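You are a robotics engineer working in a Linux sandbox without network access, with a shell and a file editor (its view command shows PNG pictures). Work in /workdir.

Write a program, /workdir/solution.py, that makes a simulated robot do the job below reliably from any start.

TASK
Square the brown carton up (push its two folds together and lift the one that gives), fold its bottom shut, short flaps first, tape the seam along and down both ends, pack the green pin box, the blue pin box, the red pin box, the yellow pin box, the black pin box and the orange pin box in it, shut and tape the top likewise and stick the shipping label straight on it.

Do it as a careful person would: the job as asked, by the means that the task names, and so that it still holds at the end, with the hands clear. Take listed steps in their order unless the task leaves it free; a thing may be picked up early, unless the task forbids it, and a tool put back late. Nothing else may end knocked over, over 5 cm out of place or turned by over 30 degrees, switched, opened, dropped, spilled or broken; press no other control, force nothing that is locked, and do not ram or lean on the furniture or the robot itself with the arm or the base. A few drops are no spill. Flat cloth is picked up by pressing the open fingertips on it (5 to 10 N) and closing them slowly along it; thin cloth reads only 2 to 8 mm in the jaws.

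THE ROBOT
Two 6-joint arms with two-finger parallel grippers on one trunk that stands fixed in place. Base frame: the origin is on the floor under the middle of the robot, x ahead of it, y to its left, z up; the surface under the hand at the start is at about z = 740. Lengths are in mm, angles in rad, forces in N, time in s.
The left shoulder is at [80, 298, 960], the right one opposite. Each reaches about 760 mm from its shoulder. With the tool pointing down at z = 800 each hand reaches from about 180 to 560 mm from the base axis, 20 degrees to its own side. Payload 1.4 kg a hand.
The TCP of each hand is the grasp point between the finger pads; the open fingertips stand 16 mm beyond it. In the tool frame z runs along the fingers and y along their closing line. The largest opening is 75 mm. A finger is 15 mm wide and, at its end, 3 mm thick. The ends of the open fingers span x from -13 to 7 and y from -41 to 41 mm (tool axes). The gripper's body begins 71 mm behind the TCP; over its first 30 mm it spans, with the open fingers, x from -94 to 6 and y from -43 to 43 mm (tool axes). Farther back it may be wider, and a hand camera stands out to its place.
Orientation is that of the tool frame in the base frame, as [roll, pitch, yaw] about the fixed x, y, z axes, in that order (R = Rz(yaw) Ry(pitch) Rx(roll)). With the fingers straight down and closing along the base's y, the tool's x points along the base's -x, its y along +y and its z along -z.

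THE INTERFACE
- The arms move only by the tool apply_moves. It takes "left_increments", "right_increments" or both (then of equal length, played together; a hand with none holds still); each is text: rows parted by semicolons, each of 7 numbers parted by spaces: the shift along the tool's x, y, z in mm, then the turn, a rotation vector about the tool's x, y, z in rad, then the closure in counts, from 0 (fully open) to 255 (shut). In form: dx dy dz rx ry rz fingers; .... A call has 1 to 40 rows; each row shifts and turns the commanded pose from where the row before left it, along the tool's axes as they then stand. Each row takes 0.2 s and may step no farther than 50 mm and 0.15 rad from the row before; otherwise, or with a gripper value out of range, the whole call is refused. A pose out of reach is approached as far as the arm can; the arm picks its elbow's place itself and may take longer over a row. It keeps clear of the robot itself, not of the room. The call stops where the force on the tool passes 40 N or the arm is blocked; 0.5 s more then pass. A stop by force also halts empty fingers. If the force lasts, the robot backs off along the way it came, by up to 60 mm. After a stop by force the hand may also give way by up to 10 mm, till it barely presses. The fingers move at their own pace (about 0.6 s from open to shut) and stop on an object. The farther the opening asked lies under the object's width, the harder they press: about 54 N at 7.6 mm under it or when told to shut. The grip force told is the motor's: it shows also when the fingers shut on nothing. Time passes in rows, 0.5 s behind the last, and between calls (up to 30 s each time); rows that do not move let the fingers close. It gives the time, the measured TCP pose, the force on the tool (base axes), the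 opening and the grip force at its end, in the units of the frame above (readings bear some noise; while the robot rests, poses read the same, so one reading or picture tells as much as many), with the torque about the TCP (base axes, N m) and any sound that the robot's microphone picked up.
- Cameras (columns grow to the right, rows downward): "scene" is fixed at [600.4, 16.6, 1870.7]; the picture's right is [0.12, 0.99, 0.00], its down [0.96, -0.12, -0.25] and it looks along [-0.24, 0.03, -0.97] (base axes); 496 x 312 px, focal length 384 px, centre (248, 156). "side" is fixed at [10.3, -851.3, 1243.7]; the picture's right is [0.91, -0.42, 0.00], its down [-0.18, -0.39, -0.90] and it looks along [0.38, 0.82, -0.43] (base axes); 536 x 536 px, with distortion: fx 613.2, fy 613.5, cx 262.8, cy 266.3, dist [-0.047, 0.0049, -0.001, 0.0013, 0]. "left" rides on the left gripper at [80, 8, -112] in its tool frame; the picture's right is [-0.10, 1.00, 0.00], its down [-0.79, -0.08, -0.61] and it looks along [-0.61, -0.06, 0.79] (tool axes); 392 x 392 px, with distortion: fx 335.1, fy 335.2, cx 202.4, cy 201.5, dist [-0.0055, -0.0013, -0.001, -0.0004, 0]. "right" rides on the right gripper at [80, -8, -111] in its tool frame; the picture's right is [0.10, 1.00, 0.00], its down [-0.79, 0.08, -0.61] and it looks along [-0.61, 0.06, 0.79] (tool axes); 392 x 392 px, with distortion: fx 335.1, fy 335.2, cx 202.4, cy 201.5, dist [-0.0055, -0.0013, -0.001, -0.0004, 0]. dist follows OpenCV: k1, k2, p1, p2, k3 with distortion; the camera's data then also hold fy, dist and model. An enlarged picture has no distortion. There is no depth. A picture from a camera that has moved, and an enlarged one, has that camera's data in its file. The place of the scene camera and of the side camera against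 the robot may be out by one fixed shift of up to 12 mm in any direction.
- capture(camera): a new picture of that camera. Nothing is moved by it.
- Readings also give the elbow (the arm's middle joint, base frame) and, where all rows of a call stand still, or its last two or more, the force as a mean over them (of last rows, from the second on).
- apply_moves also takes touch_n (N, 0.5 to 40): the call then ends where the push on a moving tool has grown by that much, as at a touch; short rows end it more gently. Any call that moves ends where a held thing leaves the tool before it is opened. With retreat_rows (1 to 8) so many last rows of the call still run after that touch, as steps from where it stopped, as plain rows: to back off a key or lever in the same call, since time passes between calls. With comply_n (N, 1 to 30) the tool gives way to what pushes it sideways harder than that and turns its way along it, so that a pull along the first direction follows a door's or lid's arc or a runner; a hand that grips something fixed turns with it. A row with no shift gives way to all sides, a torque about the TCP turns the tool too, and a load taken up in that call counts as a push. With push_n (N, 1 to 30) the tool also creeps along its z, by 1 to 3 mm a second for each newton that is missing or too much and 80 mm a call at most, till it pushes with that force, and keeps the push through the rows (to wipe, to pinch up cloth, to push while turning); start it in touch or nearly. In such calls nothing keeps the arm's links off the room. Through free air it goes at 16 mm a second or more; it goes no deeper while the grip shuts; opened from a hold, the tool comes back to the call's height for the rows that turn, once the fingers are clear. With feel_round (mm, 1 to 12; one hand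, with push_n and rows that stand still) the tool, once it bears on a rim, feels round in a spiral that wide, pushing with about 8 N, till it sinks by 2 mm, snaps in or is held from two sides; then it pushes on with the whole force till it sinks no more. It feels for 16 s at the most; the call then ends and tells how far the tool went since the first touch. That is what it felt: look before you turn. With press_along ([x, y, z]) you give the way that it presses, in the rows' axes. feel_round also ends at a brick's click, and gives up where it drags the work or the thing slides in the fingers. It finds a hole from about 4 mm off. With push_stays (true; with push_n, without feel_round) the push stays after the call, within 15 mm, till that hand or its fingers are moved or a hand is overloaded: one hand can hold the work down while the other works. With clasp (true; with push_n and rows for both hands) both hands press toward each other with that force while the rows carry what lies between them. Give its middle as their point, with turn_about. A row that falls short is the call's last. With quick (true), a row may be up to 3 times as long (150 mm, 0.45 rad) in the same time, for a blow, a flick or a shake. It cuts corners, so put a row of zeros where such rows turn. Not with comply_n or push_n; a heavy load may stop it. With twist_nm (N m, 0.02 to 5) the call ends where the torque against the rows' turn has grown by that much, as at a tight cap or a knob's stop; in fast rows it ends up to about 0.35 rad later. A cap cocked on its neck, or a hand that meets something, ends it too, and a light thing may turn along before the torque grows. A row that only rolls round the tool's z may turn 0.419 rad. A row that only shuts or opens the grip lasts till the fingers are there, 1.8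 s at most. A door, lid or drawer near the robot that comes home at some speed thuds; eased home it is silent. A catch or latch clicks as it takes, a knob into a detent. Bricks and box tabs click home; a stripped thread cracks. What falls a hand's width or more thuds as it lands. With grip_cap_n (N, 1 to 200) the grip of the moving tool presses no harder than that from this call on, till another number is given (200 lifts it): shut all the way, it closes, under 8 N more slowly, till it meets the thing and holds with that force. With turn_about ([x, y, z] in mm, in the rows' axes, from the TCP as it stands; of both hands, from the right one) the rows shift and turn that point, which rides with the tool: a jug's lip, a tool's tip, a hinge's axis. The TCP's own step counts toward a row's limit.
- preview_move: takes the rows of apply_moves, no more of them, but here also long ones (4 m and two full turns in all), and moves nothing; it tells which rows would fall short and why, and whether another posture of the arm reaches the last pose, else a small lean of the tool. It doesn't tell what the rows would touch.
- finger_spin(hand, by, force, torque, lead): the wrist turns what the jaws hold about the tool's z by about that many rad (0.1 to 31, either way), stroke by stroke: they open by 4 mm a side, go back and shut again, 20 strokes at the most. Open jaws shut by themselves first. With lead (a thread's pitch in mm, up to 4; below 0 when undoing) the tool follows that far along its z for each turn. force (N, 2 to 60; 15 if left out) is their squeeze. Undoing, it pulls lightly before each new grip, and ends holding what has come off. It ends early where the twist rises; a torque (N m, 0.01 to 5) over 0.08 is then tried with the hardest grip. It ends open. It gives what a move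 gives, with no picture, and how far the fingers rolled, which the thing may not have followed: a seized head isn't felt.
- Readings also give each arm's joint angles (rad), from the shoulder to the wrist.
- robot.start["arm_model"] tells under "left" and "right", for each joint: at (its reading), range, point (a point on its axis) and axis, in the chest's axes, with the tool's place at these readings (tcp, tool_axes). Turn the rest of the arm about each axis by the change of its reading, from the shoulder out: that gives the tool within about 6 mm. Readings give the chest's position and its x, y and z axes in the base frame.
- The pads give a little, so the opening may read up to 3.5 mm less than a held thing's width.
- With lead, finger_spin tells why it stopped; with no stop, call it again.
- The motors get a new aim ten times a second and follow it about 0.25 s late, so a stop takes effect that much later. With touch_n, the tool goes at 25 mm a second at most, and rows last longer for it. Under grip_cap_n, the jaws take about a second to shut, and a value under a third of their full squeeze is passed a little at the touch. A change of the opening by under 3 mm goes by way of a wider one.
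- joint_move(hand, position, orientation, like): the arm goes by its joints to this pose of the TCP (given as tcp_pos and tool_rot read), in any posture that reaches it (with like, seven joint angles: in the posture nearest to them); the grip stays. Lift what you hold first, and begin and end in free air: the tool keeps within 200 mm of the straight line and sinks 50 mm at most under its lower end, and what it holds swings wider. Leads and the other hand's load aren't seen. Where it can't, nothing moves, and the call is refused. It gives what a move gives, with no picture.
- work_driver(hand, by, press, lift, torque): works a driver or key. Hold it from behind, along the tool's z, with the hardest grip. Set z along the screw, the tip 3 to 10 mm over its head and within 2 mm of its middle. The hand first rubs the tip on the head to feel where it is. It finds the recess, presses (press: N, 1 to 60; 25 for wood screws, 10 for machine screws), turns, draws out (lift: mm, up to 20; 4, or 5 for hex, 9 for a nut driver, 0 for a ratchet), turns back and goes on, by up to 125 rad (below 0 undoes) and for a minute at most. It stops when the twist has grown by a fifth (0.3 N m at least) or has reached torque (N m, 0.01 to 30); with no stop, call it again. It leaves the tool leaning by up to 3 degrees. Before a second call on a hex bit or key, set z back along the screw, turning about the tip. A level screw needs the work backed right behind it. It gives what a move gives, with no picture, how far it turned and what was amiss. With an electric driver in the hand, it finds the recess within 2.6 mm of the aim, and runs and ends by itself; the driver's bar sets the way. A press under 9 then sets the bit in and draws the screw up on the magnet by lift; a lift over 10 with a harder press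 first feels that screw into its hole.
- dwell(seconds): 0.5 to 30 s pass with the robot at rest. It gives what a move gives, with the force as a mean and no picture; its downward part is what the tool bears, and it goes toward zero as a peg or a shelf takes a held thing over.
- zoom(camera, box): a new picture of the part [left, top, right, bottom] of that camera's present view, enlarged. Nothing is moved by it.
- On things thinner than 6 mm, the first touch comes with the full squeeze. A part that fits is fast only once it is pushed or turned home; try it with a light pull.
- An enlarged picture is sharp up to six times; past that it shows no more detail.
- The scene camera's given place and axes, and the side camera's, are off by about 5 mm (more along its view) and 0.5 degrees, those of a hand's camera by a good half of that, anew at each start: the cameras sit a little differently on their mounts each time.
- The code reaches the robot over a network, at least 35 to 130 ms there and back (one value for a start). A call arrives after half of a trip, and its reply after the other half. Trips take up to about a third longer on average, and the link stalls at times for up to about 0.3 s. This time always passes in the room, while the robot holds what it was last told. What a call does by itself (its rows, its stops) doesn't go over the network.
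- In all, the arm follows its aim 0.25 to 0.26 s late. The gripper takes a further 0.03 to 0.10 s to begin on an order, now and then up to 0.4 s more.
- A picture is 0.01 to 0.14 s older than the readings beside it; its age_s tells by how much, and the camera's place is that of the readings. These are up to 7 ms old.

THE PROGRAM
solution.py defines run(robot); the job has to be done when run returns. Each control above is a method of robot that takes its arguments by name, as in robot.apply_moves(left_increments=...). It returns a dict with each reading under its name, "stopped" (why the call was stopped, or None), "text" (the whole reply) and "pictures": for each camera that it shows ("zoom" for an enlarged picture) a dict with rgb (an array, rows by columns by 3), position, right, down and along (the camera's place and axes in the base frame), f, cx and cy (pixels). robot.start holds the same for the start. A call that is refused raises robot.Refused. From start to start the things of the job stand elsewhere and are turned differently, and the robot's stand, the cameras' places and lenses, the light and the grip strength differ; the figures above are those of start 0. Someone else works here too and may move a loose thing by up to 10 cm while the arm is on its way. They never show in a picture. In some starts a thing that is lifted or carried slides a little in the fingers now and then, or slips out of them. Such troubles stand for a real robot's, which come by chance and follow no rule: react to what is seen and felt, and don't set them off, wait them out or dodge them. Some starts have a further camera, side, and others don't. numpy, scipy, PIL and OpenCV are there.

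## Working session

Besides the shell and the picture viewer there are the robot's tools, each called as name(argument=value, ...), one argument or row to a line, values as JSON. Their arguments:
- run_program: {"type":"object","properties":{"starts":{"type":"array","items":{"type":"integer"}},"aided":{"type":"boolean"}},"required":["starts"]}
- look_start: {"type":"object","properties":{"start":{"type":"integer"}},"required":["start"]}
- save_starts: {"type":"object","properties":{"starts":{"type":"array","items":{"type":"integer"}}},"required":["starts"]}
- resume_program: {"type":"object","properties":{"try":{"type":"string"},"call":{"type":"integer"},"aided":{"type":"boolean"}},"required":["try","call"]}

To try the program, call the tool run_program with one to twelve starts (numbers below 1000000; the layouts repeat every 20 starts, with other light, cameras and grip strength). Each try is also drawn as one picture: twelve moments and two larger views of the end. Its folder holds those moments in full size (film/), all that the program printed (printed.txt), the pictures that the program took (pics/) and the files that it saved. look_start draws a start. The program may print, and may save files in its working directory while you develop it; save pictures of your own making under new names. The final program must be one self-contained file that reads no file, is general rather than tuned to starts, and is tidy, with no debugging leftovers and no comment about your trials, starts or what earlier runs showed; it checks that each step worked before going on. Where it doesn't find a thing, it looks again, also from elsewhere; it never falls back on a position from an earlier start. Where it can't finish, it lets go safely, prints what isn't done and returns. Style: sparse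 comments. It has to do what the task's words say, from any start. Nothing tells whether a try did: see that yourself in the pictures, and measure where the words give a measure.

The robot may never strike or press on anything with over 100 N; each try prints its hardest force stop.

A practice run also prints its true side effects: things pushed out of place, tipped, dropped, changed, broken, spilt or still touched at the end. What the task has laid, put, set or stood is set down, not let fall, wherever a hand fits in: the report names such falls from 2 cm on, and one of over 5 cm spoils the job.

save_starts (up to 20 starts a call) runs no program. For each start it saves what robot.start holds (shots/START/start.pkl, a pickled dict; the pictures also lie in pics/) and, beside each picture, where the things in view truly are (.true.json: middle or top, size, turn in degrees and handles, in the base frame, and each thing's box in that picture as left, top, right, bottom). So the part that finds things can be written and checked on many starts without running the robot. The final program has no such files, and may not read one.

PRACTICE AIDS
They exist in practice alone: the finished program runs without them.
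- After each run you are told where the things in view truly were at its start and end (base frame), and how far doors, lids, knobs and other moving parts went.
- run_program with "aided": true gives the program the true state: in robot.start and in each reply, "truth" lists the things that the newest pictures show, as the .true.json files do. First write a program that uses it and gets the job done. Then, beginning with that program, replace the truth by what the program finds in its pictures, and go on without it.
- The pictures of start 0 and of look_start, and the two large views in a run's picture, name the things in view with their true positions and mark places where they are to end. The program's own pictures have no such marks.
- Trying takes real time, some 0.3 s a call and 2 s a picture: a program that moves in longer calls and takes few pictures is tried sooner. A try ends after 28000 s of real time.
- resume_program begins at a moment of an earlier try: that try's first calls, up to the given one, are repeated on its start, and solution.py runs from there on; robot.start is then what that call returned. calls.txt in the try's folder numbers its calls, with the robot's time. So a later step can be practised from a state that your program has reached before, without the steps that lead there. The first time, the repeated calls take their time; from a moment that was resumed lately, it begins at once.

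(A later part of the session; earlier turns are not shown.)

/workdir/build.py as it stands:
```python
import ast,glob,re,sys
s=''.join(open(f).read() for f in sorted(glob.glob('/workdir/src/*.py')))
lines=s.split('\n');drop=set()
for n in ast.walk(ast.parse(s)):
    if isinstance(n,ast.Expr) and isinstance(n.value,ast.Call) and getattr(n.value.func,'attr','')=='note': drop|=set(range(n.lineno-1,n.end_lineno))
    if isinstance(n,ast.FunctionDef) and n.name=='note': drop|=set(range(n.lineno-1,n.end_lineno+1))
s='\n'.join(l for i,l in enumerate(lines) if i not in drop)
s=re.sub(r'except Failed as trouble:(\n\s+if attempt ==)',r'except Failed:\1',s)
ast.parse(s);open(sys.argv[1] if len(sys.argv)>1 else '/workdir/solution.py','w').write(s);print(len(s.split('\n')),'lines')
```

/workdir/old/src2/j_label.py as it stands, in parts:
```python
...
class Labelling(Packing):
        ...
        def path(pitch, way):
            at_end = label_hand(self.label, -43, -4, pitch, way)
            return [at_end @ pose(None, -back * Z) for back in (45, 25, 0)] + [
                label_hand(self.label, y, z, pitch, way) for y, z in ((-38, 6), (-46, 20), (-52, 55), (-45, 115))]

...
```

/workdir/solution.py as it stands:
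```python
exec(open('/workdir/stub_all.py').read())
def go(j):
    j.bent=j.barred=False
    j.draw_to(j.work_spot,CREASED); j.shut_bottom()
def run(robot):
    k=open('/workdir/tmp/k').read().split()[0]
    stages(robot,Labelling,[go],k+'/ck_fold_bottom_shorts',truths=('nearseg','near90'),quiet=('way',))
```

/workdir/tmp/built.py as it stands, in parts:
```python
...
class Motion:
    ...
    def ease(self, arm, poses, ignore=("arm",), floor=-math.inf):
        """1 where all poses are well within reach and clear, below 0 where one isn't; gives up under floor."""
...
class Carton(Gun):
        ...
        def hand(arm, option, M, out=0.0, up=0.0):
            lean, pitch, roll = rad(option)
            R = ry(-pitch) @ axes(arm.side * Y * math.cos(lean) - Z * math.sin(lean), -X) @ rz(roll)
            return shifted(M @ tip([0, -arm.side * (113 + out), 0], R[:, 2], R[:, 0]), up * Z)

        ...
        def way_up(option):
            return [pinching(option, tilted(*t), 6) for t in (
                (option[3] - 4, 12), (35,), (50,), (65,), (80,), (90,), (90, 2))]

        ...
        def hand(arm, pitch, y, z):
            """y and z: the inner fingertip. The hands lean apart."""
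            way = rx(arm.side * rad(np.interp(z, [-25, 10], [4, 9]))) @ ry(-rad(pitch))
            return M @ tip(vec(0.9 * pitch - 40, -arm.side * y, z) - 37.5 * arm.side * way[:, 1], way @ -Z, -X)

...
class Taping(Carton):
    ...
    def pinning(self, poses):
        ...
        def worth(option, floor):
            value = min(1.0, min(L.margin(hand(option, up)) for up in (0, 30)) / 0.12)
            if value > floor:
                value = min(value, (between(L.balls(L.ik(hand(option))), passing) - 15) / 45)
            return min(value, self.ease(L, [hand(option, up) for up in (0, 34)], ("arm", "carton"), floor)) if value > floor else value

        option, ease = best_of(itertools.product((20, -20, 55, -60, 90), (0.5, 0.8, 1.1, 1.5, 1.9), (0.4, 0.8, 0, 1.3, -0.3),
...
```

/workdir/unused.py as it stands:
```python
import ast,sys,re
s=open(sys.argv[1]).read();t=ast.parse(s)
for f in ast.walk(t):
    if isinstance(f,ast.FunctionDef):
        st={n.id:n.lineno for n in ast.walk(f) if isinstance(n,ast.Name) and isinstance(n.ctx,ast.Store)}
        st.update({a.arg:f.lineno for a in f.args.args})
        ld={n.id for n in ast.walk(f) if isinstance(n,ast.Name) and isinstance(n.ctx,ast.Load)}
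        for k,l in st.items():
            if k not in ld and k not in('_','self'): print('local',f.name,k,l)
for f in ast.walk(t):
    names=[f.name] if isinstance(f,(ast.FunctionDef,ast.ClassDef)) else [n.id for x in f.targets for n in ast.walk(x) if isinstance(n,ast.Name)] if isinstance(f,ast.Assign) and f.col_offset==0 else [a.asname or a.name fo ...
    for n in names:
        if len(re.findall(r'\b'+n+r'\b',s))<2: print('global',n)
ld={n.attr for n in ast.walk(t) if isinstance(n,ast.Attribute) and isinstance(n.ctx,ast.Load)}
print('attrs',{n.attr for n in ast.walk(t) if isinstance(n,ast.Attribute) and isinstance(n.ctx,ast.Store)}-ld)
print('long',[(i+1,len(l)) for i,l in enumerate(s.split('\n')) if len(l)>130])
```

```bash
cd /workdir && wc tmp/built.py; sed -n 1,137p tmp/built.py; sed -n 322,560p tmp/built.py
```

```text
  2620  15850 124087 tmp/built.py
"""Squares a flat carton, closes and tapes it round six pin boxes and labels it."""
import copy
import itertools
import math

import cv2
import numpy as np
from scipy.optimize import minimize
from scipy.spatial.transform import Rotation

TABLE = 740.0
X, Y, Z = np.eye(3)
DOWN = np.diag([-1.0, 1.0, -1.0])
Q_LOW = np.array([-2.583, -1.535, 0.035, -1.535, 0.035, -2.059])
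Q_HIGH = np.array([3.019, 2.059, 3.054, 1.535, 3.106, 2.059])
WRIST_TO_TCP = np.array([44.0, 0.0, 166.3])
STIFFNESS = np.array([80.0, 80.0, 80.0, 10.2, 10.2, 10.2]) * 1000
rad, deg = np.radians, np.degrees


def vec(*a):
    return np.array(a, float)


def unit(v):
    return np.asarray(v, float) / np.linalg.norm(v)


def rot(v):
    return cv2.Rodrigues(np.asarray(v, float))[0]


def rotvec(R):
    v = vec(R[2, 1] - R[1, 2], R[0, 2] - R[2, 0], R[1, 0] - R[0, 1]) / 2
    s, c = math.sqrt(v @ v), (R[0, 0] + R[1, 1] + R[2, 2] - 1) / 2
    return v * math.atan2(s, c) / max(s, 1e-12) if c > -0.9 else Rotation.from_matrix(R).as_rotvec()


def rx(a):
    c, s = math.cos(a), math.sin(a)
    return np.array([[1, 0, 0], [0, c, -s], [0, s, c]])


def ry(a):
    c, s = math.cos(a), math.sin(a)
    return np.array([[c, 0, s], [0, 1, 0], [-s, 0, c]])


def rz(a):
    c, s = math.cos(a), math.sin(a)
    return np.array([[c, -s, 0], [s, c, 0], [0, 0, 1]])


def wrap(a, period=2 * math.pi):
    return (a + period / 2) % period - period / 2


def pose(R=None, p=(0, 0, 0)):
    T = np.eye(4)
    if R is not None:
        T[:3, :3] = R
    T[:3, 3] = p
    return T


def inv(T):
    return pose(T[:3, :3].T, -T[:3, :3].T @ T[:3, 3])


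def at(T, points):
    return np.asarray(points, float) @ T[:3, :3].T + T[:3, 3]


def shifted(T, d):
    return pose(T[:3, :3], T[:3, 3] + d)


def blend(A, B, s):
    turn = rotvec(A[:3, :3].T @ B[:3, :3])
    return pose(A[:3, :3] @ rot(turn * s), A[:3, 3] + s * (B[:3, 3] - A[:3, 3]))


def gap_between(A, B):
    return np.linalg.norm(B[:3, 3] - A[:3, 3]), np.linalg.norm(rotvec(A[:3, :3].T @ B[:3, :3]))


def axes(z, x):
    """Rotation with the given z axis and its x axis as near to x as can be."""
    z = unit(z)
    x = unit(np.asarray(x, float) - z * np.dot(x, z))
    return np.array([x, z[[1, 2, 0]] * x[[2, 0, 1]] - z[[2, 0, 1]] * x[[1, 2, 0]], z]).T


def yaw_of(T):
    return math.atan2(T[1, 0], T[0, 0])


def chain(side, q):
    """Tool pose, and a point on and the direction of each joint axis. side: +1 right, -1 left."""
    base = vec(60, -300 * side, 960)
    A = rz(side * q[0])
    shoulder = base + 20 * A[:, 0]
    elbow = shoulder + A @ ry(q[1]) @ vec(0, 0, 264)
    pitch = elbow + A @ ry(q[1] + q[2] - math.pi / 2) @ vec(245, 0, 60)
    B = A @ ry(q[1] + q[2] + q[3] - math.pi)
    wrist = pitch - 74 * B[:, 2]
    R = B @ rx(-side * (q[4] - math.pi / 2)) @ rz(-side * q[5]) @ DOWN
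    points = np.array([base, shoulder, elbow, pitch, wrist, wrist])
    ways = np.array([side * Z, A[:, 1], A[:, 1], A[:, 1], -side * B[:, 0], side * R[:, 2]])
    return pose(R, wrist + R @ WRIST_TO_TCP), points, ways


def fk(side, q):
    return chain(side, q)[0]


def ik(side, T):
    """Joint angles (elbow up) and their least margin to a limit in rad; below 0 out of reach."""
    R = T[:3, :3]
    w = T[:3, 3] - R @ WRIST_TO_TCP - vec(60, -300 * side, 960)
    az = math.atan2(w[1], w[0])
    M = rz(-az) @ R @ DOWN
    phi = math.atan2(M[0, 2], M[2, 2])
    lean = -math.asin(max(-1.0, min(1.0, M[1, 2])))
    roll = math.atan2(M[1, 0], M[1, 1])
    r = math.hypot(w[0], w[1]) - 20 + 74 * math.sin(phi)
    h = w[2] + 74 * math.cos(phi)
    upper, fore = 264.0, math.hypot(245, 60)
    c = (r * r + h * h - upper ** 2 - fore ** 2) / (2 * upper * fore)
    bend = math.acos(max(-1.0, min(1.0, c)))
    q2 = math.atan2(r, h) - math.atan2(fore * math.sin(bend), upper + fore * math.cos(bend))
    q3 = bend + math.atan2(60, 245)
    q = vec(side * az, q2, q3, wrap(phi + math.pi - q2 - q3), math.pi / 2 - side * lean, -side * roll)
    margin = min((q - Q_LOW).min(), (Q_HIGH - q).min(), bend - 0.25 if c < 1 else -0.25 - (c - 1))
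    return q, margin


    def play(self, plans, **options):
        """Sends motor poses, a row each. Returns why it stopped, or None."""
        total = len(next(iter(plans.values())))
        for first in range(0, total, 40):
            text = {}
            for arm, poses in plans.items():
                rows, last = [], arm.cmd
                for T in poses[first:first + 40]:
                    D = inv(last) @ T
                    rows.append(" ".join(f"{v:.5f}" for v in [*D[:3, 3], *rotvec(D[:3, :3])]) + f" {arm.fingers}")
                    last = T
                text[arm.name + "_increments"] = ";".join(rows)
            self.took(self.robot.apply_moves(**text, **options))
            stopped = self.reply["stopped"]
            for arm in (self.L, self.R):
                part = plans[arm][first:first + 40] if arm in plans else [arm.cmd]
                if stopped:
                    arm.cmd = arm.read if "measured one" in stopped else nearest_on([arm.cmd] + part, arm.read)
                    arm.last = arm.last if arm not in plans and not arm.loads else None
                else:
                    arm.cmd = part[-1]
                arm.lost |= bool(stopped) or arm.name + " hand out of reach" in self.reply["text"]
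            if stopped:
                return stopped
        return None

    def move(self, paths, step=30.0, turn=0.1, rest=0, **options):
        """Straight lines through true poses; the arms pass their waypoints together."""
        paths = {arm: [p] if isinstance(p, np.ndarray) else list(p) for arm, p in paths.items()}
        count = max(len(p) for p in paths.values())
        paths = {arm: [arm.aim] + p + p[-1:] * (count - len(p)) for arm, p in paths.items()}
        plans = {arm: [] for arm in paths}
        for k in range(count):
            gaps = np.array([gap_between(p[k], p[k + 1]) for p in paths.values()])
            n = max(1, math.ceil(max(gaps[:, 0].max() / step, gaps[:, 1].max() / turn) - 1e-6))
            for arm, p in paths.items():
                plans[arm] += [arm.motor(blend(p[k], p[k + 1], (i + 1) / n)) for i in range(n)]
        for arm, p in paths.items():
            plans[arm] = eased(arm, arm.motor(p[0]), plans[arm])
        stopped = self.play(refined({arm: p + p[-1:] * rest for arm, p in plans.items()}), **options)
        for arm, p in paths.items():
            arm.last = None if stopped else p[-1]
        need(not stopped or "touch_n" in options, stopped)
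        return stopped

    def hold(self, *arms, rows=2, **options):
        return self.play({arm: [arm.cmd] * rows for arm in arms}, **options)

    def grip(self, arms, opening, **options):
        arms = [arms] if isinstance(arms, Arm) else arms
        for arm in arms:
            arm.fingers = counts(opening)
        return self.hold(*arms, rows=1, **options)

    def settle(self, *arms, tolerance=1.8, tries=3):
        """Trims the joint commands until the readings match the aims; for free air."""
        for _ in range(tries):
            off = {arm: arm.aim for arm in arms
                   if max(np.divide(gap_between(arm.now, arm.aim), (1, 0.01))) > tolerance}
            if not off:
                return
            for arm, T in off.items():
                arm.bias = np.clip(arm.bias + 0.9 * (arm.ik(T) - arm.links - arm.offset), -0.2, 0.2)
            self.move(off)

    def room(self, arm, q, ignore=(), other=None):
        """Least distance of the arm, at these joint angles, from all that it could meet."""
        balls = arm.balls(q)
        gaps = [outside(balls[4:], self.things(ignore) + [MAST]), arm.own_room(q - arm.offset) - 5]
        if arm.held is not None:
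            load = balls[-len(arm.held):]
            gaps += [outside(load, [PLATFORM]) + 10, between(load, np.vstack([balls[:5], [60, -300 * arm.side, 900, 50]]))]
        if "arm" not in ignore:
            gaps.append(between(balls, self.other(arm).balls() if other is None else other) - 30)
        return min(gaps)

    def things(self, ignore=()):
        return [b for name, parts in self.blocks.items() if name not in ignore for b in parts]

    def ease(self, arm, poses, ignore=("arm",), floor=-math.inf):
        """1 where all poses are well within reach and clear, below 0 where one isn't; gives up under floor."""
        ease = min(1.0, min(arm.margin(T) for T in poses) / 0.3)
        for T in poses:
            if ease <= floor:
                break
            ease = min(ease, self.room(arm, arm.ik(T), ignore) / 20)
        return ease

    def route(self, arm, goal, ignore=()):
        """Joint waypoints to the goal that keep clear of everything."""
        first = arm.ik(arm.aim)
        ends = [min(18, self.room(arm, q, ignore) - 3) for q in (first, goal)]

        def shortfall(qs):
            worst = 0
            for a, b in zip(qs, qs[1:]):
                for q in np.linspace(a, b, 2 + int(abs(b - a).max() / 0.09))[1:]:
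                    wanted = min(18, *(e + 40 * abs(q - end).max() for e, end in zip(ends, (first, goal))))
                    worst = max(worst, wanted - self.room(arm, q, ignore))
                    if worst > least:
                        return worst
            return worst

        def raised(q, by):
            return np.clip(q + by * vec(0, -0.9, 0.25, 0.4, 0, 0), Q_LOW + 0.05, Q_HIGH - 0.05)

        rng = np.random.default_rng(0)
        middle = (first + goal) / 2
        options = [[], [raised(middle, 0.3)], [raised(first, 0.3), raised(goal, 0.3)], [raised(middle, 0.6)],
                   [raised(first, 0.6), raised(goal, 0.6)], [raised(first, 0.3), PARK, raised(goal, 0.3)]]
        options += [[np.clip(raised(middle, 0.4) + rng.normal(0, 0.2 + k / 150, 6), Q_LOW + 0.1, Q_HIGH - 0.1)]
                    for k in range(60)]
        best, least = None, math.inf
        for via in options:
            if all(abs(ik(arm.side, fk(arm.side, q))[0] - q).max() < 1e-3 for q in via):
                lack = shortfall([first] + via + [goal])
                if lack < least:
                    best, least = via, lack
                if lack <= 0:
                    break
        return [first] + best + [goal]

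    def travel(self, goals, rate=0.12, ignore=()):
        """Goes by the joints, through free air, to poses or joint angles."""
        goals = {arm: T if T.ndim == 2 else arm.fk(T) for arm, T in goals.items()}
        plans = {}
        for arm, T in goals.items():
            self.resume(arm)
            qs = self.route(arm, arm.ik(T), ignore + (("arm",) if len(goals) > 1 else ()))
            path = [q for a, b in zip(qs, qs[1:]) for q in np.linspace(a, b, 2 + int(abs(b - a).max() / rate))[1:]]
            if arm.held is None:
                arm.bias = np.zeros(6)
            plans[arm] = eased(arm, arm.motor(arm.aim), [arm.motor(arm.fk(q)) for q in path])
        count = max(len(p) for p in plans.values())
        stopped = self.play(refined({arm: p + p[-1:] * (count - len(p)) for arm, p in plans.items()}))
        for arm, T in goals.items():
            arm.last = None if stopped else T
        need(not stopped, stopped)

    def resume(self, arm):
        """After a stop the commanded pose is known only roughly; this sets it anew."""
        if arm.lost:
            T = arm.motor(arm.now)
            try:
                self.took(self.robot.joint_move(hand=arm.name, position=list(T[:3, 3]),
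                                                orientation=list(Rotation.from_matrix(T[:3, :3]).as_euler("xyz"))))
                arm.cmd, arm.last, arm.lost = T, None, False
            except self.robot.Refused:
                pass

    def park(self, *arms):
        away = {arm: PARK for arm in arms if arm.last is None or abs(arm.ik(arm.last) - PARK).max() > 0.01}
        if away:
            self.travel(away)

    def rise(self, arm, height):
        """Straight up, or as nearly so as the arm reaches."""
        arm.last, now = None, arm.now
        inward = unit((vec(60, -300 * arm.side, 0) - now[:3, 3]) * [1, 1, 0])
        for share, back in itertools.product((1, 0.5), (0, 0.25, 0.5)):
            T = shifted(now, share * height * (Z + back * inward))
            if arm.margin(T) > min(0.12, arm.margin(now)):
                succeeds(self.move, {arm: T}) or succeeds(self.move, {arm: T})
                return

    def withdraw(self, *arms):
        """After a mishap: eases off, opens any grip, rises and parks."""
        for arm in arms:
            arm.loads, arm.held, arm.bias, arm.last = {}, None, np.zeros(6), None
            if arm.squeeze > 5 and arm.fingers > 225:
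                self.grip(arm, min(75, arm.gap + 14))
        carton = self.blocks.get("carton", [])
        for arm in arms:
            if abs(arm.q + arm.offset - PARK).max() > 0.3:
                rims = [T[2, 3] + half[2] for T, half in carton if outside(arm.balls()[15:], carton) < 0]
                self.rise(arm, np.clip(max(rims + [TABLE + 180]) + 35 - arm.now[2, 3], 50, 150))
            succeeds(self.park, arm) or succeeds(self.park, arm)

    def persist(self, step, tries=3):
        """Tries a step anew, from a fresh look, where it fails."""
        for attempt in range(tries):
            try:
                return step(attempt)
            except Failed:
                if attempt == tries - 1:
                    raise
                self.withdraw(self.R, self.L)

    def holds(self, arm, width, tolerance=4.0):
        return abs(arm.gap - width) < tolerance


def best_of(options, worth):
    """The best option and its worth; worth gets the best so far, to give up early."""
    best, most = None, -math.inf
    for option in options:
        value = worth(option, most)
        if value > most:
            best, most = option, value
    return best, most


def eased(arm, first, poses, rows=5):
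    """Spreads a change of trim or load over the first rows."""
    jump = ik(arm.side, arm.cmd)[0] - ik(arm.side, first)[0]
    rows = min(rows, len(poses))
    return [fk(arm.side, ik(arm.side, T)[0] + jump * (1 - (i + 1) / rows)) if i + 1 < rows else T
            for i, T in enumerate(poses)]


def refined(plans):
    """Splits rows that are too long for the robot."""
    out = {arm: [] for arm in plans}
    last = {arm: arm.cmd for arm in plans}
    for k in range(len(next(iter(plans.values())))):
        gaps = np.array([gap_between(last[arm], p[k]) for arm, p in plans.items()])
        n = max(1, math.ceil(max(gaps[:, 0].max() / 48, gaps[:, 1].max() / 0.145)))
        for arm, p in plans.items():
            out[arm] += [blend(last[arm], p[k], (i + 1) / n) for i in range(n)]
            last[arm] = p[k]
    return out


def nearest_on(poses, T):
    """The pose on a polyline of poses that is nearest to T."""
    best, least = poses[0], math.inf
    for A, B in zip(poses, poses[1:]):
        d = np.r_[B[:3, 3] - A[:3, 3], 100 * rotvec(B[:3, :3] @ A[:3, :3].T)]
        e = np.r_[T[:3, 3] - A[:3, 3], 100 * rotvec(T[:3, :3] @ A[:3, :3].T)]
        s = min(1.0, max(0.0, d @ e / (d @ d + 1e-9)))
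        miss = np.linalg.norm(e - s * d)
        if miss < least:
            best, least = blend(A, B, s), miss
    return best


TOUR = {"left": [[-0.46, 0.59, 1.19, 1.4, 0.49, 0.05], [-0.37, 0.18, 2.52, 0.48, 0.41, 0.6],
                 [0.75, -0.79, 2.22, 0.61, 1.66, 0.89], [1.2, -0.42, 2.06, 1.15, 2.12, 1.67],
                 [0.25, 0.63, 1.06, 1.31, 1.27, 0.38], [0.67, 0.41, 1.62, 1.4, 2.29, -0.65],
```

```bash
cd /workdir && sed -n 2220,2621p tmp/built.py
```

```text
    def seal_top(self):
        self.seal(HINGE_UPRIGHT, 85, UPRIGHT_OPEN, self.shut_top)


BOX_WEIGHT = 2.3
# The fingertips' way into the carton (along, height, the hand's lean): gripper and camera only just pass the rim.
ENTRY = [(-5, 213, 20), (5, 125, 5), (6, 80, 0)]
# A place in the carton: the grasp (lean, the box's middle from the fingers) and the rest of the way.
FAR = (18, -24), [(-13, 62, 0), (-24, 48, 8), (-39, 32, 18), (-41, 18, 18)]
NEAR = (4, 26), [(1, 60, 4), (1, 21, 4)]
UPPER = (0, 0), [(-12, 62, 0), (-9, 48, 0)]
UPPER_FAR = (18, 24), [(-13, 66, 0), (-25, 60, 8), (-39, 57, 18), (-40, 48, 18)]
ROW = [[FAR], [NEAR], [UPPER, UPPER_FAR]]


def box_grasp(lean, offset, sideways=0.0):
    """The tool in the frame of a box's lid; the camera is toward that frame's x."""
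    return tip([-offset, 0, -19], rx(rad(sideways)) @ ry(rad(lean)) @ -Z, X)


def carrying_grasps(box):
    return [box_grasp(lean, offset, sideways) for sideways in (0, 12, -12, 22, -22) for offset in (0, 25, -25)
            for lean in (15, 0, 30, 45, -15) if abs(offset) < size_of(box)[0] / 2]


def box_balls(box):
    size = size_of(box)
    return np.array([[*(s * (size == 75) - size[2] / 2 * Z), 24] for s in (-18, 18)])


class Packing(Taping):
    def sees_lid(self, view, place, name):
        """Updates every box whose lid shows in the view."""
        found = find_boxes(view, place, (200, 200))
        for other, (_, box) in found.items():
            if other not in self.packed:
                self.set_box(other, box)
        self.lid_seen = name in found
        return self.lid_seen

    def lid_shift(self, view, name):
        """The motion that takes a box's known place to where its lid shows, or None."""
        label = self.boxes[name] @ level(0, -6.5, 0)
        score, seen = fit_edges([view], BOX_EDGES, label, 14, spread_of(8, 2), 0.8)
        return seen @ inv(label) if score > 0.4 else None

    def bare(self, view, name):
        """Leaves of a view only the open table and this box."""
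        view.free &= view.shows([block(self.table, -332, 125, -260, 548, -1, 0)])
        view.free &= ~view.shows(self.things(("table", "wall", name)) + [PLATFORM])
        return view

    def examine(self, name, spot):
        """Sees from two sides which face a box lies on."""
        steep, slant = (self.view_from(self.L, spot, 300, tilts) for tilts in ((10, 25, 40), (45, 55)))
        if not self.sees_lid(steep, spot, name) or self.lid_shift(slant, name) is None:
            score, box = fit_tumbled([self.bare(view, name) for view in (steep, slant)], name, spot)
            self.lid_seen = self.lid_seen and gap_between(box, self.boxes[name])[0] < 6
            if not self.lid_seen and score > 0.35:
                self.set_box(name, box)
                return True
        return self.lid_seen

    def look_for_box(self, name, closely=False):
        """Round its last place, then all over the table, and last in the carton."""
        places = [vec(*self.on_table(x, y), TABLE + 30) for x, y in ((-130, 390), (-130, 120), (-250, 490), (0, 490))]
        if name in self.boxes:
            places.insert(0, self.boxes[name][:3, 3])
        for eye, place in itertools.product((None, self.L), places):
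            view = self.look_at(place, 220, eye, 330)
            if self.sees_lid(view, place, name) and (not closely or self.in_carton(name)):
                return
            spot = self.boxes[name][:3, 3] if self.lid_seen else find_colour(self.bare(view, name), name)
            if spot is not None and self.examine(name, spot):
                return
        for eye in (None, self.L):
            view = self.look_at(at(self.carton, 60 * Z), 180, eye, 360)
            view.free &= view.shows([block(self.carton, -76, 76, -106, 106, 178, 179)])
            spot = find_colour(view, name)
            if spot is not None:
                return self.set_box(name, level(*spot))
        raise Failed(f"the {name} pin box was not found")

    def look_at(self, place, reach, eye, distance):
        if eye:
            return self.view_from(eye, place, distance)
        self.park(self.L)
        return self.scene_view(place, reach)

    def in_carton(self, name):
        return outside(np.r_[self.boxes[name][:3, 3], 0][None], self.blocks["carton"]) < 5

    def pick_ease(self, name, box, H, floor=-math.inf):
        T = box @ H
        return self.ease(self.L, [T, shifted(T, 50 * Z)], ("arm", "table", name), floor)

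    def pick_for(self, name, grasps):
        """The best of these grasps, with the box's frame turned to suit it, and its ease."""
        box = self.boxes[name]
        self.L.fingers = counts(size_of(box)[1] + 14)
        return best_of(itertools.product((box, box @ level(0, 0, 0, math.pi)), grasps),
                       lambda o, floor: self.pick_ease(name, *o, floor))

    def take_box(self, name, box, H):
        L, size = self.L, size_of(box)
        L.fingers = counts(size[1] + (16 if self.lid_seen else 22))
        self.travel({L: shifted(box @ H, 45 * Z)})
        self.settle(L)
        if self.lid_seen:
            shift = self.lid_shift(self.hand_view(L), name)
            need(shift is not None, f"the {name} pin box is not where it was")
            box = shift @ box
        T = box @ H
        need(not self.move({L: [shifted(T, 28 * Z), T]}, step=15, touch_n=15), f"the hand met something over the {name} pin box")
        self.settle(L, tries=1)
        self.grip(L, 0)
        need(self.holds(L, size[1] + 2, 6.5), f"the {name} pin box was missed")
        self.blocks.pop(name, None)
        self.carried = name, box, H
        L.held, L.loads["weight"] = placed(inv(H), box_balls(box)), (BOX_WEIGHT * Z, at(inv(H), -size[2] / 2 * Z))
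        self.move({L: shifted(T, 50 * Z)}, step=20)
        need(self.holds(L, size[1] - 1), f"the {name} pin box slipped from the fingers")

    def let_go_box(self, play):
        L = self.L
        L.loads, L.held, self.carried = {}, None, None
        self.move({L: L.aim}, rest=1)
        self.grip(L, L.gap + play)

    def withdraw(self, *arms):
        """A box that is still in the hand goes back where it was; one that fell is sought under the hand."""
        L = self.L
        if L in arms and self.carried:
            name, box, H = self.carried
            if self.holds(L, size_of(box)[1] - 1):
                self.rise(L, max(20, TABLE + 225 - L.now[2, 3]))
                succeeds(self.set_down, box @ H)
                self.set_box(name, box)
            else:
                self.boxes[name] = level(*L.now[:2, 3], TABLE + 30)
        self.carried = None
        super().withdraw(*arms)

    def set_down(self, T):
        L = self.L
        self.travel({L: shifted(T, 50 * Z)})
        self.move({L: shifted(T, 12 * Z)}, step=15)
        self.settle(L, tries=2)
        self.move({L: T}, step=5)
        need(L.now[2, 3] < T[2, 3] + 18, "something lies where the pin box is to go")
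        self.let_go_box(15)
        self.move({L: shifted(T, 50 * Z)})

    def restage(self, name, grasps, then, turn=np.eye(4)):
        """Takes a box with one of the grasps to a free place that suits the grasp then; turn: the face to come on top."""
        (box, H), ease = self.pick_for(name, grasps)
        height = -2 * at(inv(turn), -size_of(box)[2] / 2 * Z)[2]
        others = self.things(("table", name)) + [block(self.packing_spot, -130, 130, -160, 160, 0, 200)]

        def worth(place, floor):
            value = min(1.0, (outside(placed(place, box_balls(place)), others) - 10) / 25,
                        self.inside_table(place[None, :3, 3]) / 50)
            for G in (inv(turn) @ H, then):
                if value > floor:
                    value = min(value, self.pick_ease(name, place, G, floor))
            return value

        spots = [self.on_table(x, y) for y in range(520, 240, -35) for x in range(-290, 60, 35)]
        place, room = best_of([level(x, y, TABLE + height, math.atan2(300 - y, 60 - x) + rad(yaw))
                               for yaw in (0, 40, -40, 80, -80) for x, y in spots], worth)
        self.take_box(name, box, H)
        self.set_down(place @ inv(turn) @ H)
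        self.set_box(name, place)

    def clear_work_spot(self):
        zones = [block(self.packing_spot, -83, 83, -113, 113, 0, 200), block(self.middle_spot, -110, 110, -140, 140, 0, 200)]

        def step(name, attempt):
            self.look_for_box(name, attempt > 0)
            if outside(placed(self.boxes[name], box_balls(self.boxes[name])), zones) < 25:
                self.restage(name, carrying_grasps(self.boxes[name]), box_grasp(*NEAR[0]))

        for name in COLOURS:
            if name not in self.boxes:
                succeeds(self.look_for_box, name)
        for name, box in list(self.boxes.items()):
            if outside(placed(box, box_balls(box)), zones) < 25:
                self.persist(lambda attempt: step(name, attempt), 4)

    def ready_box(self, name, grasps, closely):
        """Sees to it that a box lies flat where one of the grasps can take it, unless it is in the carton."""
        moved = False
        for _ in range(7):
            self.look_for_box(name, closely)
            box = self.boxes[name]
            length, _, height = size_of(box)
            if self.in_carton(name) or height == 30 and (moved or self.pick_for(name, grasps)[1] > 0.15):
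                return
            if outside(placed(box, box_balls(box)), self.blocks["carton"]) < 70 and self.pick_for(
                    name, carrying_grasps(box))[1] < 0.05:
                self.draw_to(self.work_spot, UPRIGHT_OPEN)
            quarter = pose(ry(-math.pi / 2), [-length / 2, 0, -height / 2])
            turning = [quarter @ box_grasp(lean, -8) for lean in (45, 38)]
            if height > 30 and self.pick_for(name, turning)[1] > 0.1:
                self.restage(name, turning, grasps[0], quarter)
            else:
                self.restage(name, carrying_grasps(box), grasps[0] if height == 30 else turning[0])
            moved, closely = height == 30, not self.lid_seen
        raise Failed(f"the {name} pin box could not be laid flat")

    def put_in(self, across, stations, tolerance):
        L = self.L
        way = [self.carton @ tip([across * np.interp(z, [80, 213], [1, 0.5]), v, z],
                                 ry(-across / 600) @ rx(-rad(lean)) @ -Z, Y) for v, z, lean in ENTRY + stations]
        self.travel({L: way[0]})
        self.settle(L)
        try:
            self.move({L: way[1:3]}, step=20)
            self.settle(L, tolerance=2.5, tries=1)
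            self.move({L: way[3:]}, step=6, turn=0.05, touch_n=15)
            off = abs(at(inv(self.carton) @ way[-1], TIP) - L.where(self.carton))
            need((off < tolerance).all(), "the pin box does not go into its place")
            if off[2] > 11:
                L.last = None
            self.let_go_box(7.5)
        finally:
            above = [T for T in way if T[2, 3] > L.now[2, 3] + 4]
            succeeds(self.move, {L: above[::-1] or way[:1]}, 20)

    def pack_box(self, name, rows, attempt):
        """rows: the places that are still free in each row of the carton, the next one first."""
        lower = max(map(len, rows.values())) > 1
        ready = [across for across, row in rows.items() if row and (len(row) > 1) == lower]
        options = [(across, *way) for across in ([ready[attempt % len(ready)]] if attempt else ready) for way in rows[across][0]]
        grasps = [box_grasp(*o[1]) for o in options]
        self.ready_box(name, grasps, attempt > 0)
        if self.in_carton(name):
            across = min(ready, key=lambda x: abs(x - at(inv(self.carton), self.boxes[name][:3, 3])[0]))
            self.blocks.pop(name)
            self.crowded = True
        else:
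            self.draw_to(self.packing_spot, UPRIGHT_OPEN, 3)
            (box, H), _ = self.pick_for(name, grasps)
            across, _, stations = next(o for o, G in zip(options, grasps) if G is H)
            self.take_box(name, box, H)
            tolerance = vec(18, 28, 74 - stations[-1][1]) if self.crowded or attempt > 3 else vec(11, 11 if lower else 24, 11)
            self.put_in(across, stations, tolerance + attempt)
        del rows[across][0]
        self.packed.append(name)

    def pack(self):
        self.draw_to(self.packing_spot, UPRIGHT_OPEN)
        rows = {across: list(ROW) for across in (30, -30)}
        for name in COLOURS:
            self.persist(lambda attempt: self.pack_box(name, rows, attempt), 7)


LABEL_ACROSS, LAYING_PITCH = -34.0, 28
LABEL_BALLS = np.array([[x, 0, z, 22] for x in (-20, 20) for z in (45, 90)], float)


def label_hand(frame, y, z, pitch, swing):
    """The fingers one above the other, pitched down along the label's length and swung within its plane."""
    R = rx(-rad(pitch)) @ rz(rad(swing))
    return frame @ tip([0.7 * swing, y, z], R @ Y, -R @ X)


def peeling(label, pitch, swing):
    at_end = label_hand(label, -43, -4, pitch, swing)
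    return [at_end @ pose(None, -back * Z) for back in (40, 22, 0)] + [
        label_hand(label, y, z, pitch, swing) for y, z in ((-38, 6), (-46, 20), (-52, 55), (-45, 115))]


class Labelling(Packing):
    def look_for_label(self):
        middle = self.label[:3, 3]
        self.park(self.R)
        self.set_label(self.seek("label", find_label, middle, (160, 160), [self.scene_view(middle, 220)]))

    def label_pinch(self):
        """The pitch and swing with which the right hand best gets at the label, and how easily."""
        def worth(option, floor):
            cost = (option[0] - 45) / 50 + abs(option[1]) / 60
            return min(0.7, self.ease(self.R, peeling(self.label, *option), ("arm", "label", "feeder"), floor + cost)) - cost

        self.R.fingers = counts(30)
        return best_of(itertools.product((45, 52, 60), (0, 8, -8, 15, -15, 22)), worth)

    def take_label(self):
        """Pinches the end that juts out of the feeder and peels the label off."""
        R = self.R
        self.look_for_label()
        (pitch, swing), ease = self.label_pinch()
        poses = peeling(self.label, pitch, swing)
        self.travel({R: poses[0]})
        self.move({R: poses[1]})
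        self.settle(R)
        self.move({R: poses[2]}, step=8)
        self.settle(R, tolerance=1.2)
        self.move({R: poses[3]}, step=4)
        self.grip(R, 0)
        self.move({R: poses[4:]}, step=7)
        R.held = LABEL_BALLS
        return swing

    def on_label(self, top, v, z):
        return top @ tip([0, v, z], vec(0, -0.6, -1), Y)

    def dab(self, top, *places):
        """Presses the label on with the left fingertips; wiping would drag it."""
        L = self.L
        L.fingers = counts(40)
        if L.where(top)[2] > 20:
            self.travel({L: self.on_label(top, places[0], 50)})
            self.settle(L)
        for v in places:
            L.push()
            self.move({L: [self.on_label(top, y, z) for y, z in ((L.where(top)[1], 16), (v, 16), (v, 4))]}, step=12)
            L.push(-7 * Z)
            self.move({L: self.on_label(top, v, 2)}, step=0.7, rest=1)

    def lay_label(self, top, swing):
        """Lays the free end on first; the left fingers hold it down while the right ones let go."""
        R = self.R

        def right(*places):
            return [label_hand(top, y, z, LAYING_PITCH, swing) for y, z in places]

        self.travel({R: right((-20, 110))[0]})
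        feeder = self.label[:3, 3]
        need(find_label(self.scene_view(feeder, 220), feeder, (100, 100)) is None, "the label stayed on its feeder")
        self.move({R: right((-18, 80))})
        self.settle(R)
        self.move({R: right((-18, 58), (-28, 36), (-36, 18), (-40, 9))}, step=5, rest=2)
        R.held = None
        self.dab(top, 42, 24, 8)
        self.grip(R, 10)
        self.move({R: right((-62, 10), (-90, 12), (-130, 60))}, step=6)
        self.move({R: right((-165, 115))})

    def label_on(self, top):
        score, label = fit_edges([self.scene_view(top[:3, 3], 160)], LABEL_EDGES, top, 30, spread_of(12, 1), 1.0)
        return label if score > 0.42 else None

    def ready_label(self):
        self.persist(lambda _: (self.locate(UPRIGHT_SHUT), self.slide_to(self.middle_spot, 65)))
        self.look_for_label()
        parked, ease = self.gun, self.label_pinch()[1]
        self.set_gun(self.gun_home)
        in_the_way = self.label_pinch()[1] > ease + 0.15
        self.set_gun(parked)
        if in_the_way:
            self.return_gun()

    def stick_label(self):
        def place():
            self.locate(UPRIGHT_SHUT)
            return self.carton @ pose(None, [LABEL_ACROSS, 0, HINGE_UPRIGHT + 3])

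        def step(attempt):
            top = place()
            lying = self.label_on(top) if attempt else None
            if lying is None:
                self.lay_label(top, self.take_label())
                self.dab(top, -6, -20, -34, -48)
            else:
                self.dab(lying, *(np.linspace(42, -46, 6) + 2 * attempt))
            self.L.push()
            self.move({self.L: shifted(self.L.aim, 45 * Z)})

        self.persist(step, 4)
        del self.blocks["label"]
        top = place()
        lying = self.label_on(top)
        need(lying is not None and gap_between(top, lying)[1] < rad(6), "the label does not lie straight on the carton")

    def return_gun(self):
        if self.gun_home is not None and max(np.divide(gap_between(self.gun, self.gun_home), (42, 0.2))) > 1:
            self.move_gun(self.handy_spot(self.gun_home, (0, 10, 20, 30)))


def run(robot):
    job = Labelling(robot)
    steps = [("look over the table", job.calibrate), ("lay the tape gun ready", job.park_gun),
             ("make room for the carton", job.clear_work_spot), ("square the carton up", job.square),
             ("stand it bottom up", job.stand_inverted), ("fold the bottom's short flaps", job.fold_bottom_shorts),
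             ("shut and tape the bottom", job.seal_bottom), ("stand the carton upright", job.stand_upright),
             ("pack the pin boxes", job.pack), ("shut and tape the top", job.seal_top),
             ("turn the carton for the label", job.ready_label), ("stick the label on", job.stick_label)]
    for k, (_, step) in enumerate(steps):
        try:
            step()
        except (Failed, robot.Refused) as trouble:
            print(f"Stopped: {trouble}. Not done: {'; '.join(name for name, _ in steps[k:])}.")
            job.withdraw(job.R, job.L)
            break
    try:
        job.return_gun()
    except (Failed, robot.Refused) as trouble:
        print(f"Stopped: {trouble}. Not done: put the tape gun back.")
    job.withdraw(job.R, job.L)
```

```bash
cd /workdir && sed -n '676,690p;872,886p;1050,1056p;1472,1478p;1770,1780p' tmp/built.py; grep -n "ties\|\.force\b" src/*.py dev.py | cut -c1-140; grep -n "#" tmp/built.py | cut -c1-160
```

```text
        self.x = np.zeros(36)
        pairs = matches(views, marks)
        pairs = [p for p, ok in zip(pairs, self.adjust(pairs, [40])[1] < 45) if ok]
        self.adjust(pairs[::1 + len(pairs) // 2500], [25, 25, 12, 12, 6, 6, 3, 3, 1.5, 1.5], True)
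        tracks = joined([p for p, ok in zip(pairs, self.adjust(pairs, [1])[1] < 2.0) if ok])
        points, miss = self.adjust(tracks, [1.5, 1, 0.7, 0.5, 0.5, 0.5], True, 0.001)
        self.points = points[(miss < 1) & (np.array([len(t) for t in tracks]) > 2)]
        self.ties = sum(m < 1 and any(not views[i].side for i, _ in t) for t, m in zip(tracks, miss))

    def shift(self, side):
        """The readings are nearly true at the pose in which the arm started."""
        x, home = self.x[15 * (side > 0):], self.arms[side].home
        T, points, ways = chain(side, home + x[:6])
        return x[12:15] + fk(side, home)[:3, 3] - T[:3, 3], -np.cross(ways, T[:3, 3] - points)

    names = [e[5] if len(e) > 5 else k for k, e in enumerate(edges)]
    kinds = [(e[4], None if len(e) == 5 else "fold" if "fold" in e[5] else "cut") for e in edges]
    edges = np.array([e[:4] for e in edges], float)
    r = int(reach / step)
    middle = vec(edges[:, :2].min() + edges[:, :2].max(), edges[:, 2:].min() + edges[:, 2:].max(), 0) / 2
    cells = np.round((edges - middle[[0, 0, 1, 1]]) / step).astype(int)
    n = np.array([abs(cells[:, :2]).max(), abs(cells[:, 2:]).max()]) + r + 1
    cells += np.repeat(n - r, 2)
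    scores = np.zeros((len(turns), 2 * r + 1, 2 * r + 1))
    for (score, turn), view in itertools.product(zip(scores, turns), views):
        sums = {(z, kind): edge_sums(view, frame @ level(*middle[:2], z, turn) @ skewed(skew), n * step, step, kind)
                for z, kind in set(kinds)}
        best = {}
        for name, kind, (i0, i1, k0, k1) in zip(names, kinds, cells):
            total = sums[kind][int(i0 == i1)]

GUN_BALLS = np.array([[-285, 33, 0, 18], [-255, 33, 0, 18], [-225, 33, 0, 18], [-195, 33, 0, 18], [-106, 58, 0, 56],
                      [-60, 20, 0, 30], [-150, 45, 0, 30], [-25, 10, 0, 26], [0, 0, 0, 22]], float)


GUN_PLAN = np.array([[a, 33, -5, 12] for a in range(-285, -150, 20)] + [[-106, 58, -15, 55], [-150, 45, -15, 15], [-60, 15, -15, 20],
                     [-25, 15, -15, 20], [0, 0, -15, 13]], float)

    def look_for_flat(self, reach):
        self.park(self.L, self.R)
        score, self.carton = find_flat([self.scene_view(at(self.carton, [0, -80, 0]), 270 + reach / 2)], self.carton, reach)
        self.blocks["carton"] = flat_blocks(self.carton)

    def slide_flat(self):
        self.grip(arm, 0)
        need(self.holds(arm, 3, 2), "the fingers missed the flap")
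        arm.push(Z)
        for k, T in enumerate(way_up(option)):
            self.move({arm: T}, step=14, turn=0.07)
        arm.push()
        self.move({arm: pinching(option, tilted(90, 0), 0)}, rest=2)
        need(self.holds(arm, 3, 2), "the flap slipped from the fingers")
        self.grip(arm, 40)
        self.move({arm: shifted(arm.aim @ pose(None, -40 * Z), 30 * Z)})
        self.set_carton(spot, INVERTED_OPEN)
src/b_motion.py:48:        self.force = np.array(reply.get(n + "_mean force", reply[n + "_force"]), float)
src/c_vision.py:128:        self.ties = sum(m < 1 and any(not views[i].side for i, _ in t) for t, m in zip(tracks, miss))
src/g_carton.py:165:        self.note("met", L.where(F), R.where(F), L.force, R.force)
src/g_carton.py:173:        self.note("squeezed", self.low, lift, L.where(F), R.where(F), L.force, R.force)
src/g_carton.py:176:        self.note("lifted", span - np.linalg.norm(L.where(F) - R.where(F)), L.where(F), R.where(F), L.force, R.force)
src/g_carton.py:220:        self.note("top", L.where(F), R.where(F, corner), R.force)
src/g_carton.py:225:            self.note("past", angle, R.where(F, corner) - at(inv(F) @ R.aim, corner), R.force)
src/g_carton.py:282:            self.note("way", k, *(arm.where(path[k]) for arm in arms), *(path[k][:3, :3].T @ arm.force for arm in arms),
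src/g_carton.py:393:            self.note("way", k, arm.gap, at(inv(T), arm.now[:3, 3]), arm.force)
src/i_pack.py:224:            self.note("put", at(inv(self.carton) @ way[-1], TIP) - L.where(self.carton), L.force)
src/j_label.py:46:        self.note("at end", R.where(self.label), R.force)
src/j_label.py:49:        self.note("pinched", R.where(self.label), R.force, R.gap)
src/j_label.py:84:        self.note("lying", R.where(top), R.force)
dev.py:63:    log(tag,'n',j.robot.n,*[f"| {a.name[0]} now {a.now[:3,3]} aim-now {a.aim[:3,3]-a.now[:3,3]} dr {deg(rotvec(a.aim[:3,:3]@a.now[
146:# The hand as the robot itself keeps it clear of its body.
768:# Patterns: (x0, x1, y0, y1, brightness), or a disc where y1 is None. Edges: (x0, x1, y0, y1, z), along x or y.
771:# A pin box as it lies flat, on its side and on its end; the fingers close along y.
1402:# Heights over the table: the long flaps' hinge when the carton stands on its open flaps, and when upright.
1441:# Until its short flaps are folded in, the standing tube may be out of square by this much.
2225:# The fingertips' way into the carton (along, height, the hand's lean): gripper and camera only just pass the rim.
2227:# A place in the carton: the grasp (lean, the box's middle from the fingers) and the rest of the way.
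```

```bash
cd /workdir && cat > tmp/e.py <<'E'
import sys;sys.path.insert(0,'.');from ed import *
sub('c_vision.py','''        self.ties = sum(m < 1 and any(not views[i].side for i, _ in t) for t, m in zip(tracks, miss))
''','')
import glob
f=[g for g in glob.glob('src/*.py') if 'GUN_PLAN = ' in open(g).read()][0][4:]
sub(f,'''range(-285, -150, 20)] + [[-106, 58, -15, 55], [-150, 45, -15, 15], [-60, 15, -15, 20],
                     [-25, 15, -15, 20], [0, 0, -15, 13]], float)''','''range(-285, -150, 20)]
                    + [[-106, 58, -15, 55], [-150, 45, -15, 15], [-60, 15, -15, 20], [-25, 15, -15, 20], [0, 0, -15, 13]], float)''')
sub('h_tape.py','''            return min(value, self.ease(L, [hand(option, up) for up in (0, 34)], ("arm", "carton"), floor)) if value > floor else value
''','''            if value > floor:
                value = min(value, self.ease(L, [hand(option, up) for up in (0, 34)], ("arm", "carton"), floor))
            return value
''')
s=open('src/z_run.py').read().replace('except (Failed, robot.Refused) as','except Exception as');open('src/z_run.py','w').write(s)
E
python3 tmp/e.py
python3 - <<'E'
s=open('build.py').read()
s=s.replace("ast.parse(s);open(",'''for a,b in (("rad, deg = np.radians, np.degrees","rad = np.radians"),
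            ('        self.force = np.array(reply.get(n + "_mean force", reply[n + "_force"]), float)\\n',''),
            ("for k, T in enumerate(way_up(option)):","for T in way_up(option):"),
            ("float)\\n\\n\\nGUN_PLAN","float)\\nGUN_PLAN")):
    assert a in s,a
    s=s.replace(a,b)
lines=s.split('\\n');todo=set()
for f in ast.walk(ast.parse(s)):
    if isinstance(f,ast.FunctionDef) and f.name!='fit_edges':
        ld={n.id for n in ast.walk(f) if isinstance(n,ast.Name) and isinstance(n.ctx,ast.Load)}
        todo|={(n.lineno,n.col_offset,n.end_col_offset) for n in ast.walk(f) if isinstance(n,ast.Name) and n.id not in ld}
        todo|={(a.lineno,a.col_offset,a.end_col_offset) for a in f.args.args if a.arg not in ld|{'self'}}
for l,a,b in sorted(todo,reverse=True): lines[l-1]=lines[l-1][:a]+'_'+lines[l-1][b:]
s='\\n'.join(lines).replace('        option, ease = best_of','        option, _ = best_of')
ast.parse(s);open(''')
open('build.py','w').write(s)
E
cp tmp/built.py tmp/built_old.py; python3 build.py tmp/built.py; python3 unused.py tmp/built.py; diff tmp/built_old.py tmp/built.py | grep '^>' | cut -c1-140; python3 -m pyflakes tmp/built.py 2>&1 | head
```

```text
2619 lines
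local fit_edges score 879
attrs set()
long []
> rad = np.radians
> GUN_PLAN = np.array([[a, 33, -5, 12] for a in range(-285, -150, 20)]
>                     + [[-106, 58, -15, 55], [-150, 45, -15, 15], [-60, 15, -15, 20], [-25, 15, -15, 20], [0, 0, -15, 13]], float)
>         _, self.carton = find_flat([self.scene_view(at(self.carton, [0, -80, 0]), 270 + reach / 2)], self.carton, reach)
>             option, _ = best_of(itertools.product(leans, range(-20, 91, 5), rolls), worth)
>         def step(_):
>         option, _ = best_of(itertools.product((81.5, -81.5), (0, 40, 80), (35, 20, 50)), worth)
>         option, _ = best_of(itertools.product(
>         for T in way_up(option):
>         chosen, _ = best_of([{arm: choose(arm, arm.side * u) for arm in arms} for u in (81.5, -81.5)],
>         option, _ = best_of(itertools.product((55, 47, 40, 33), (0.7, 0.35, 1.1, 1.6), (0, -45, 45, -90, 90)), worth)
>             option, _ = best_of(itertools.product((0, 40, 70), (35, 20, 50)), lambda o, floor: self.ease(
>             if value > floor:
>                 value = min(value, self.ease(L, [hand(option, up) for up in (0, 34)], ("arm", "carton"), floor))
>             return value
>         option, _ = best_of(itertools.product((20, -20, 55, -60, 90), (0.5, 0.8, 1.1, 1.5, 1.9), (0.4, 0.8, 0, 1.3, -0.3),
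>         (box, H), _ = self.pick_for(name, grasps)
>         place, _ = best_of([level(x, y, TABLE + height, math.atan2(300 - y, 60 - x) + rad(yaw))
>         (pitch, swing), _ = self.label_pinch()
>         except Exception as trouble:
>     except Exception as trouble:
python3.13: No module named pyflakes
```

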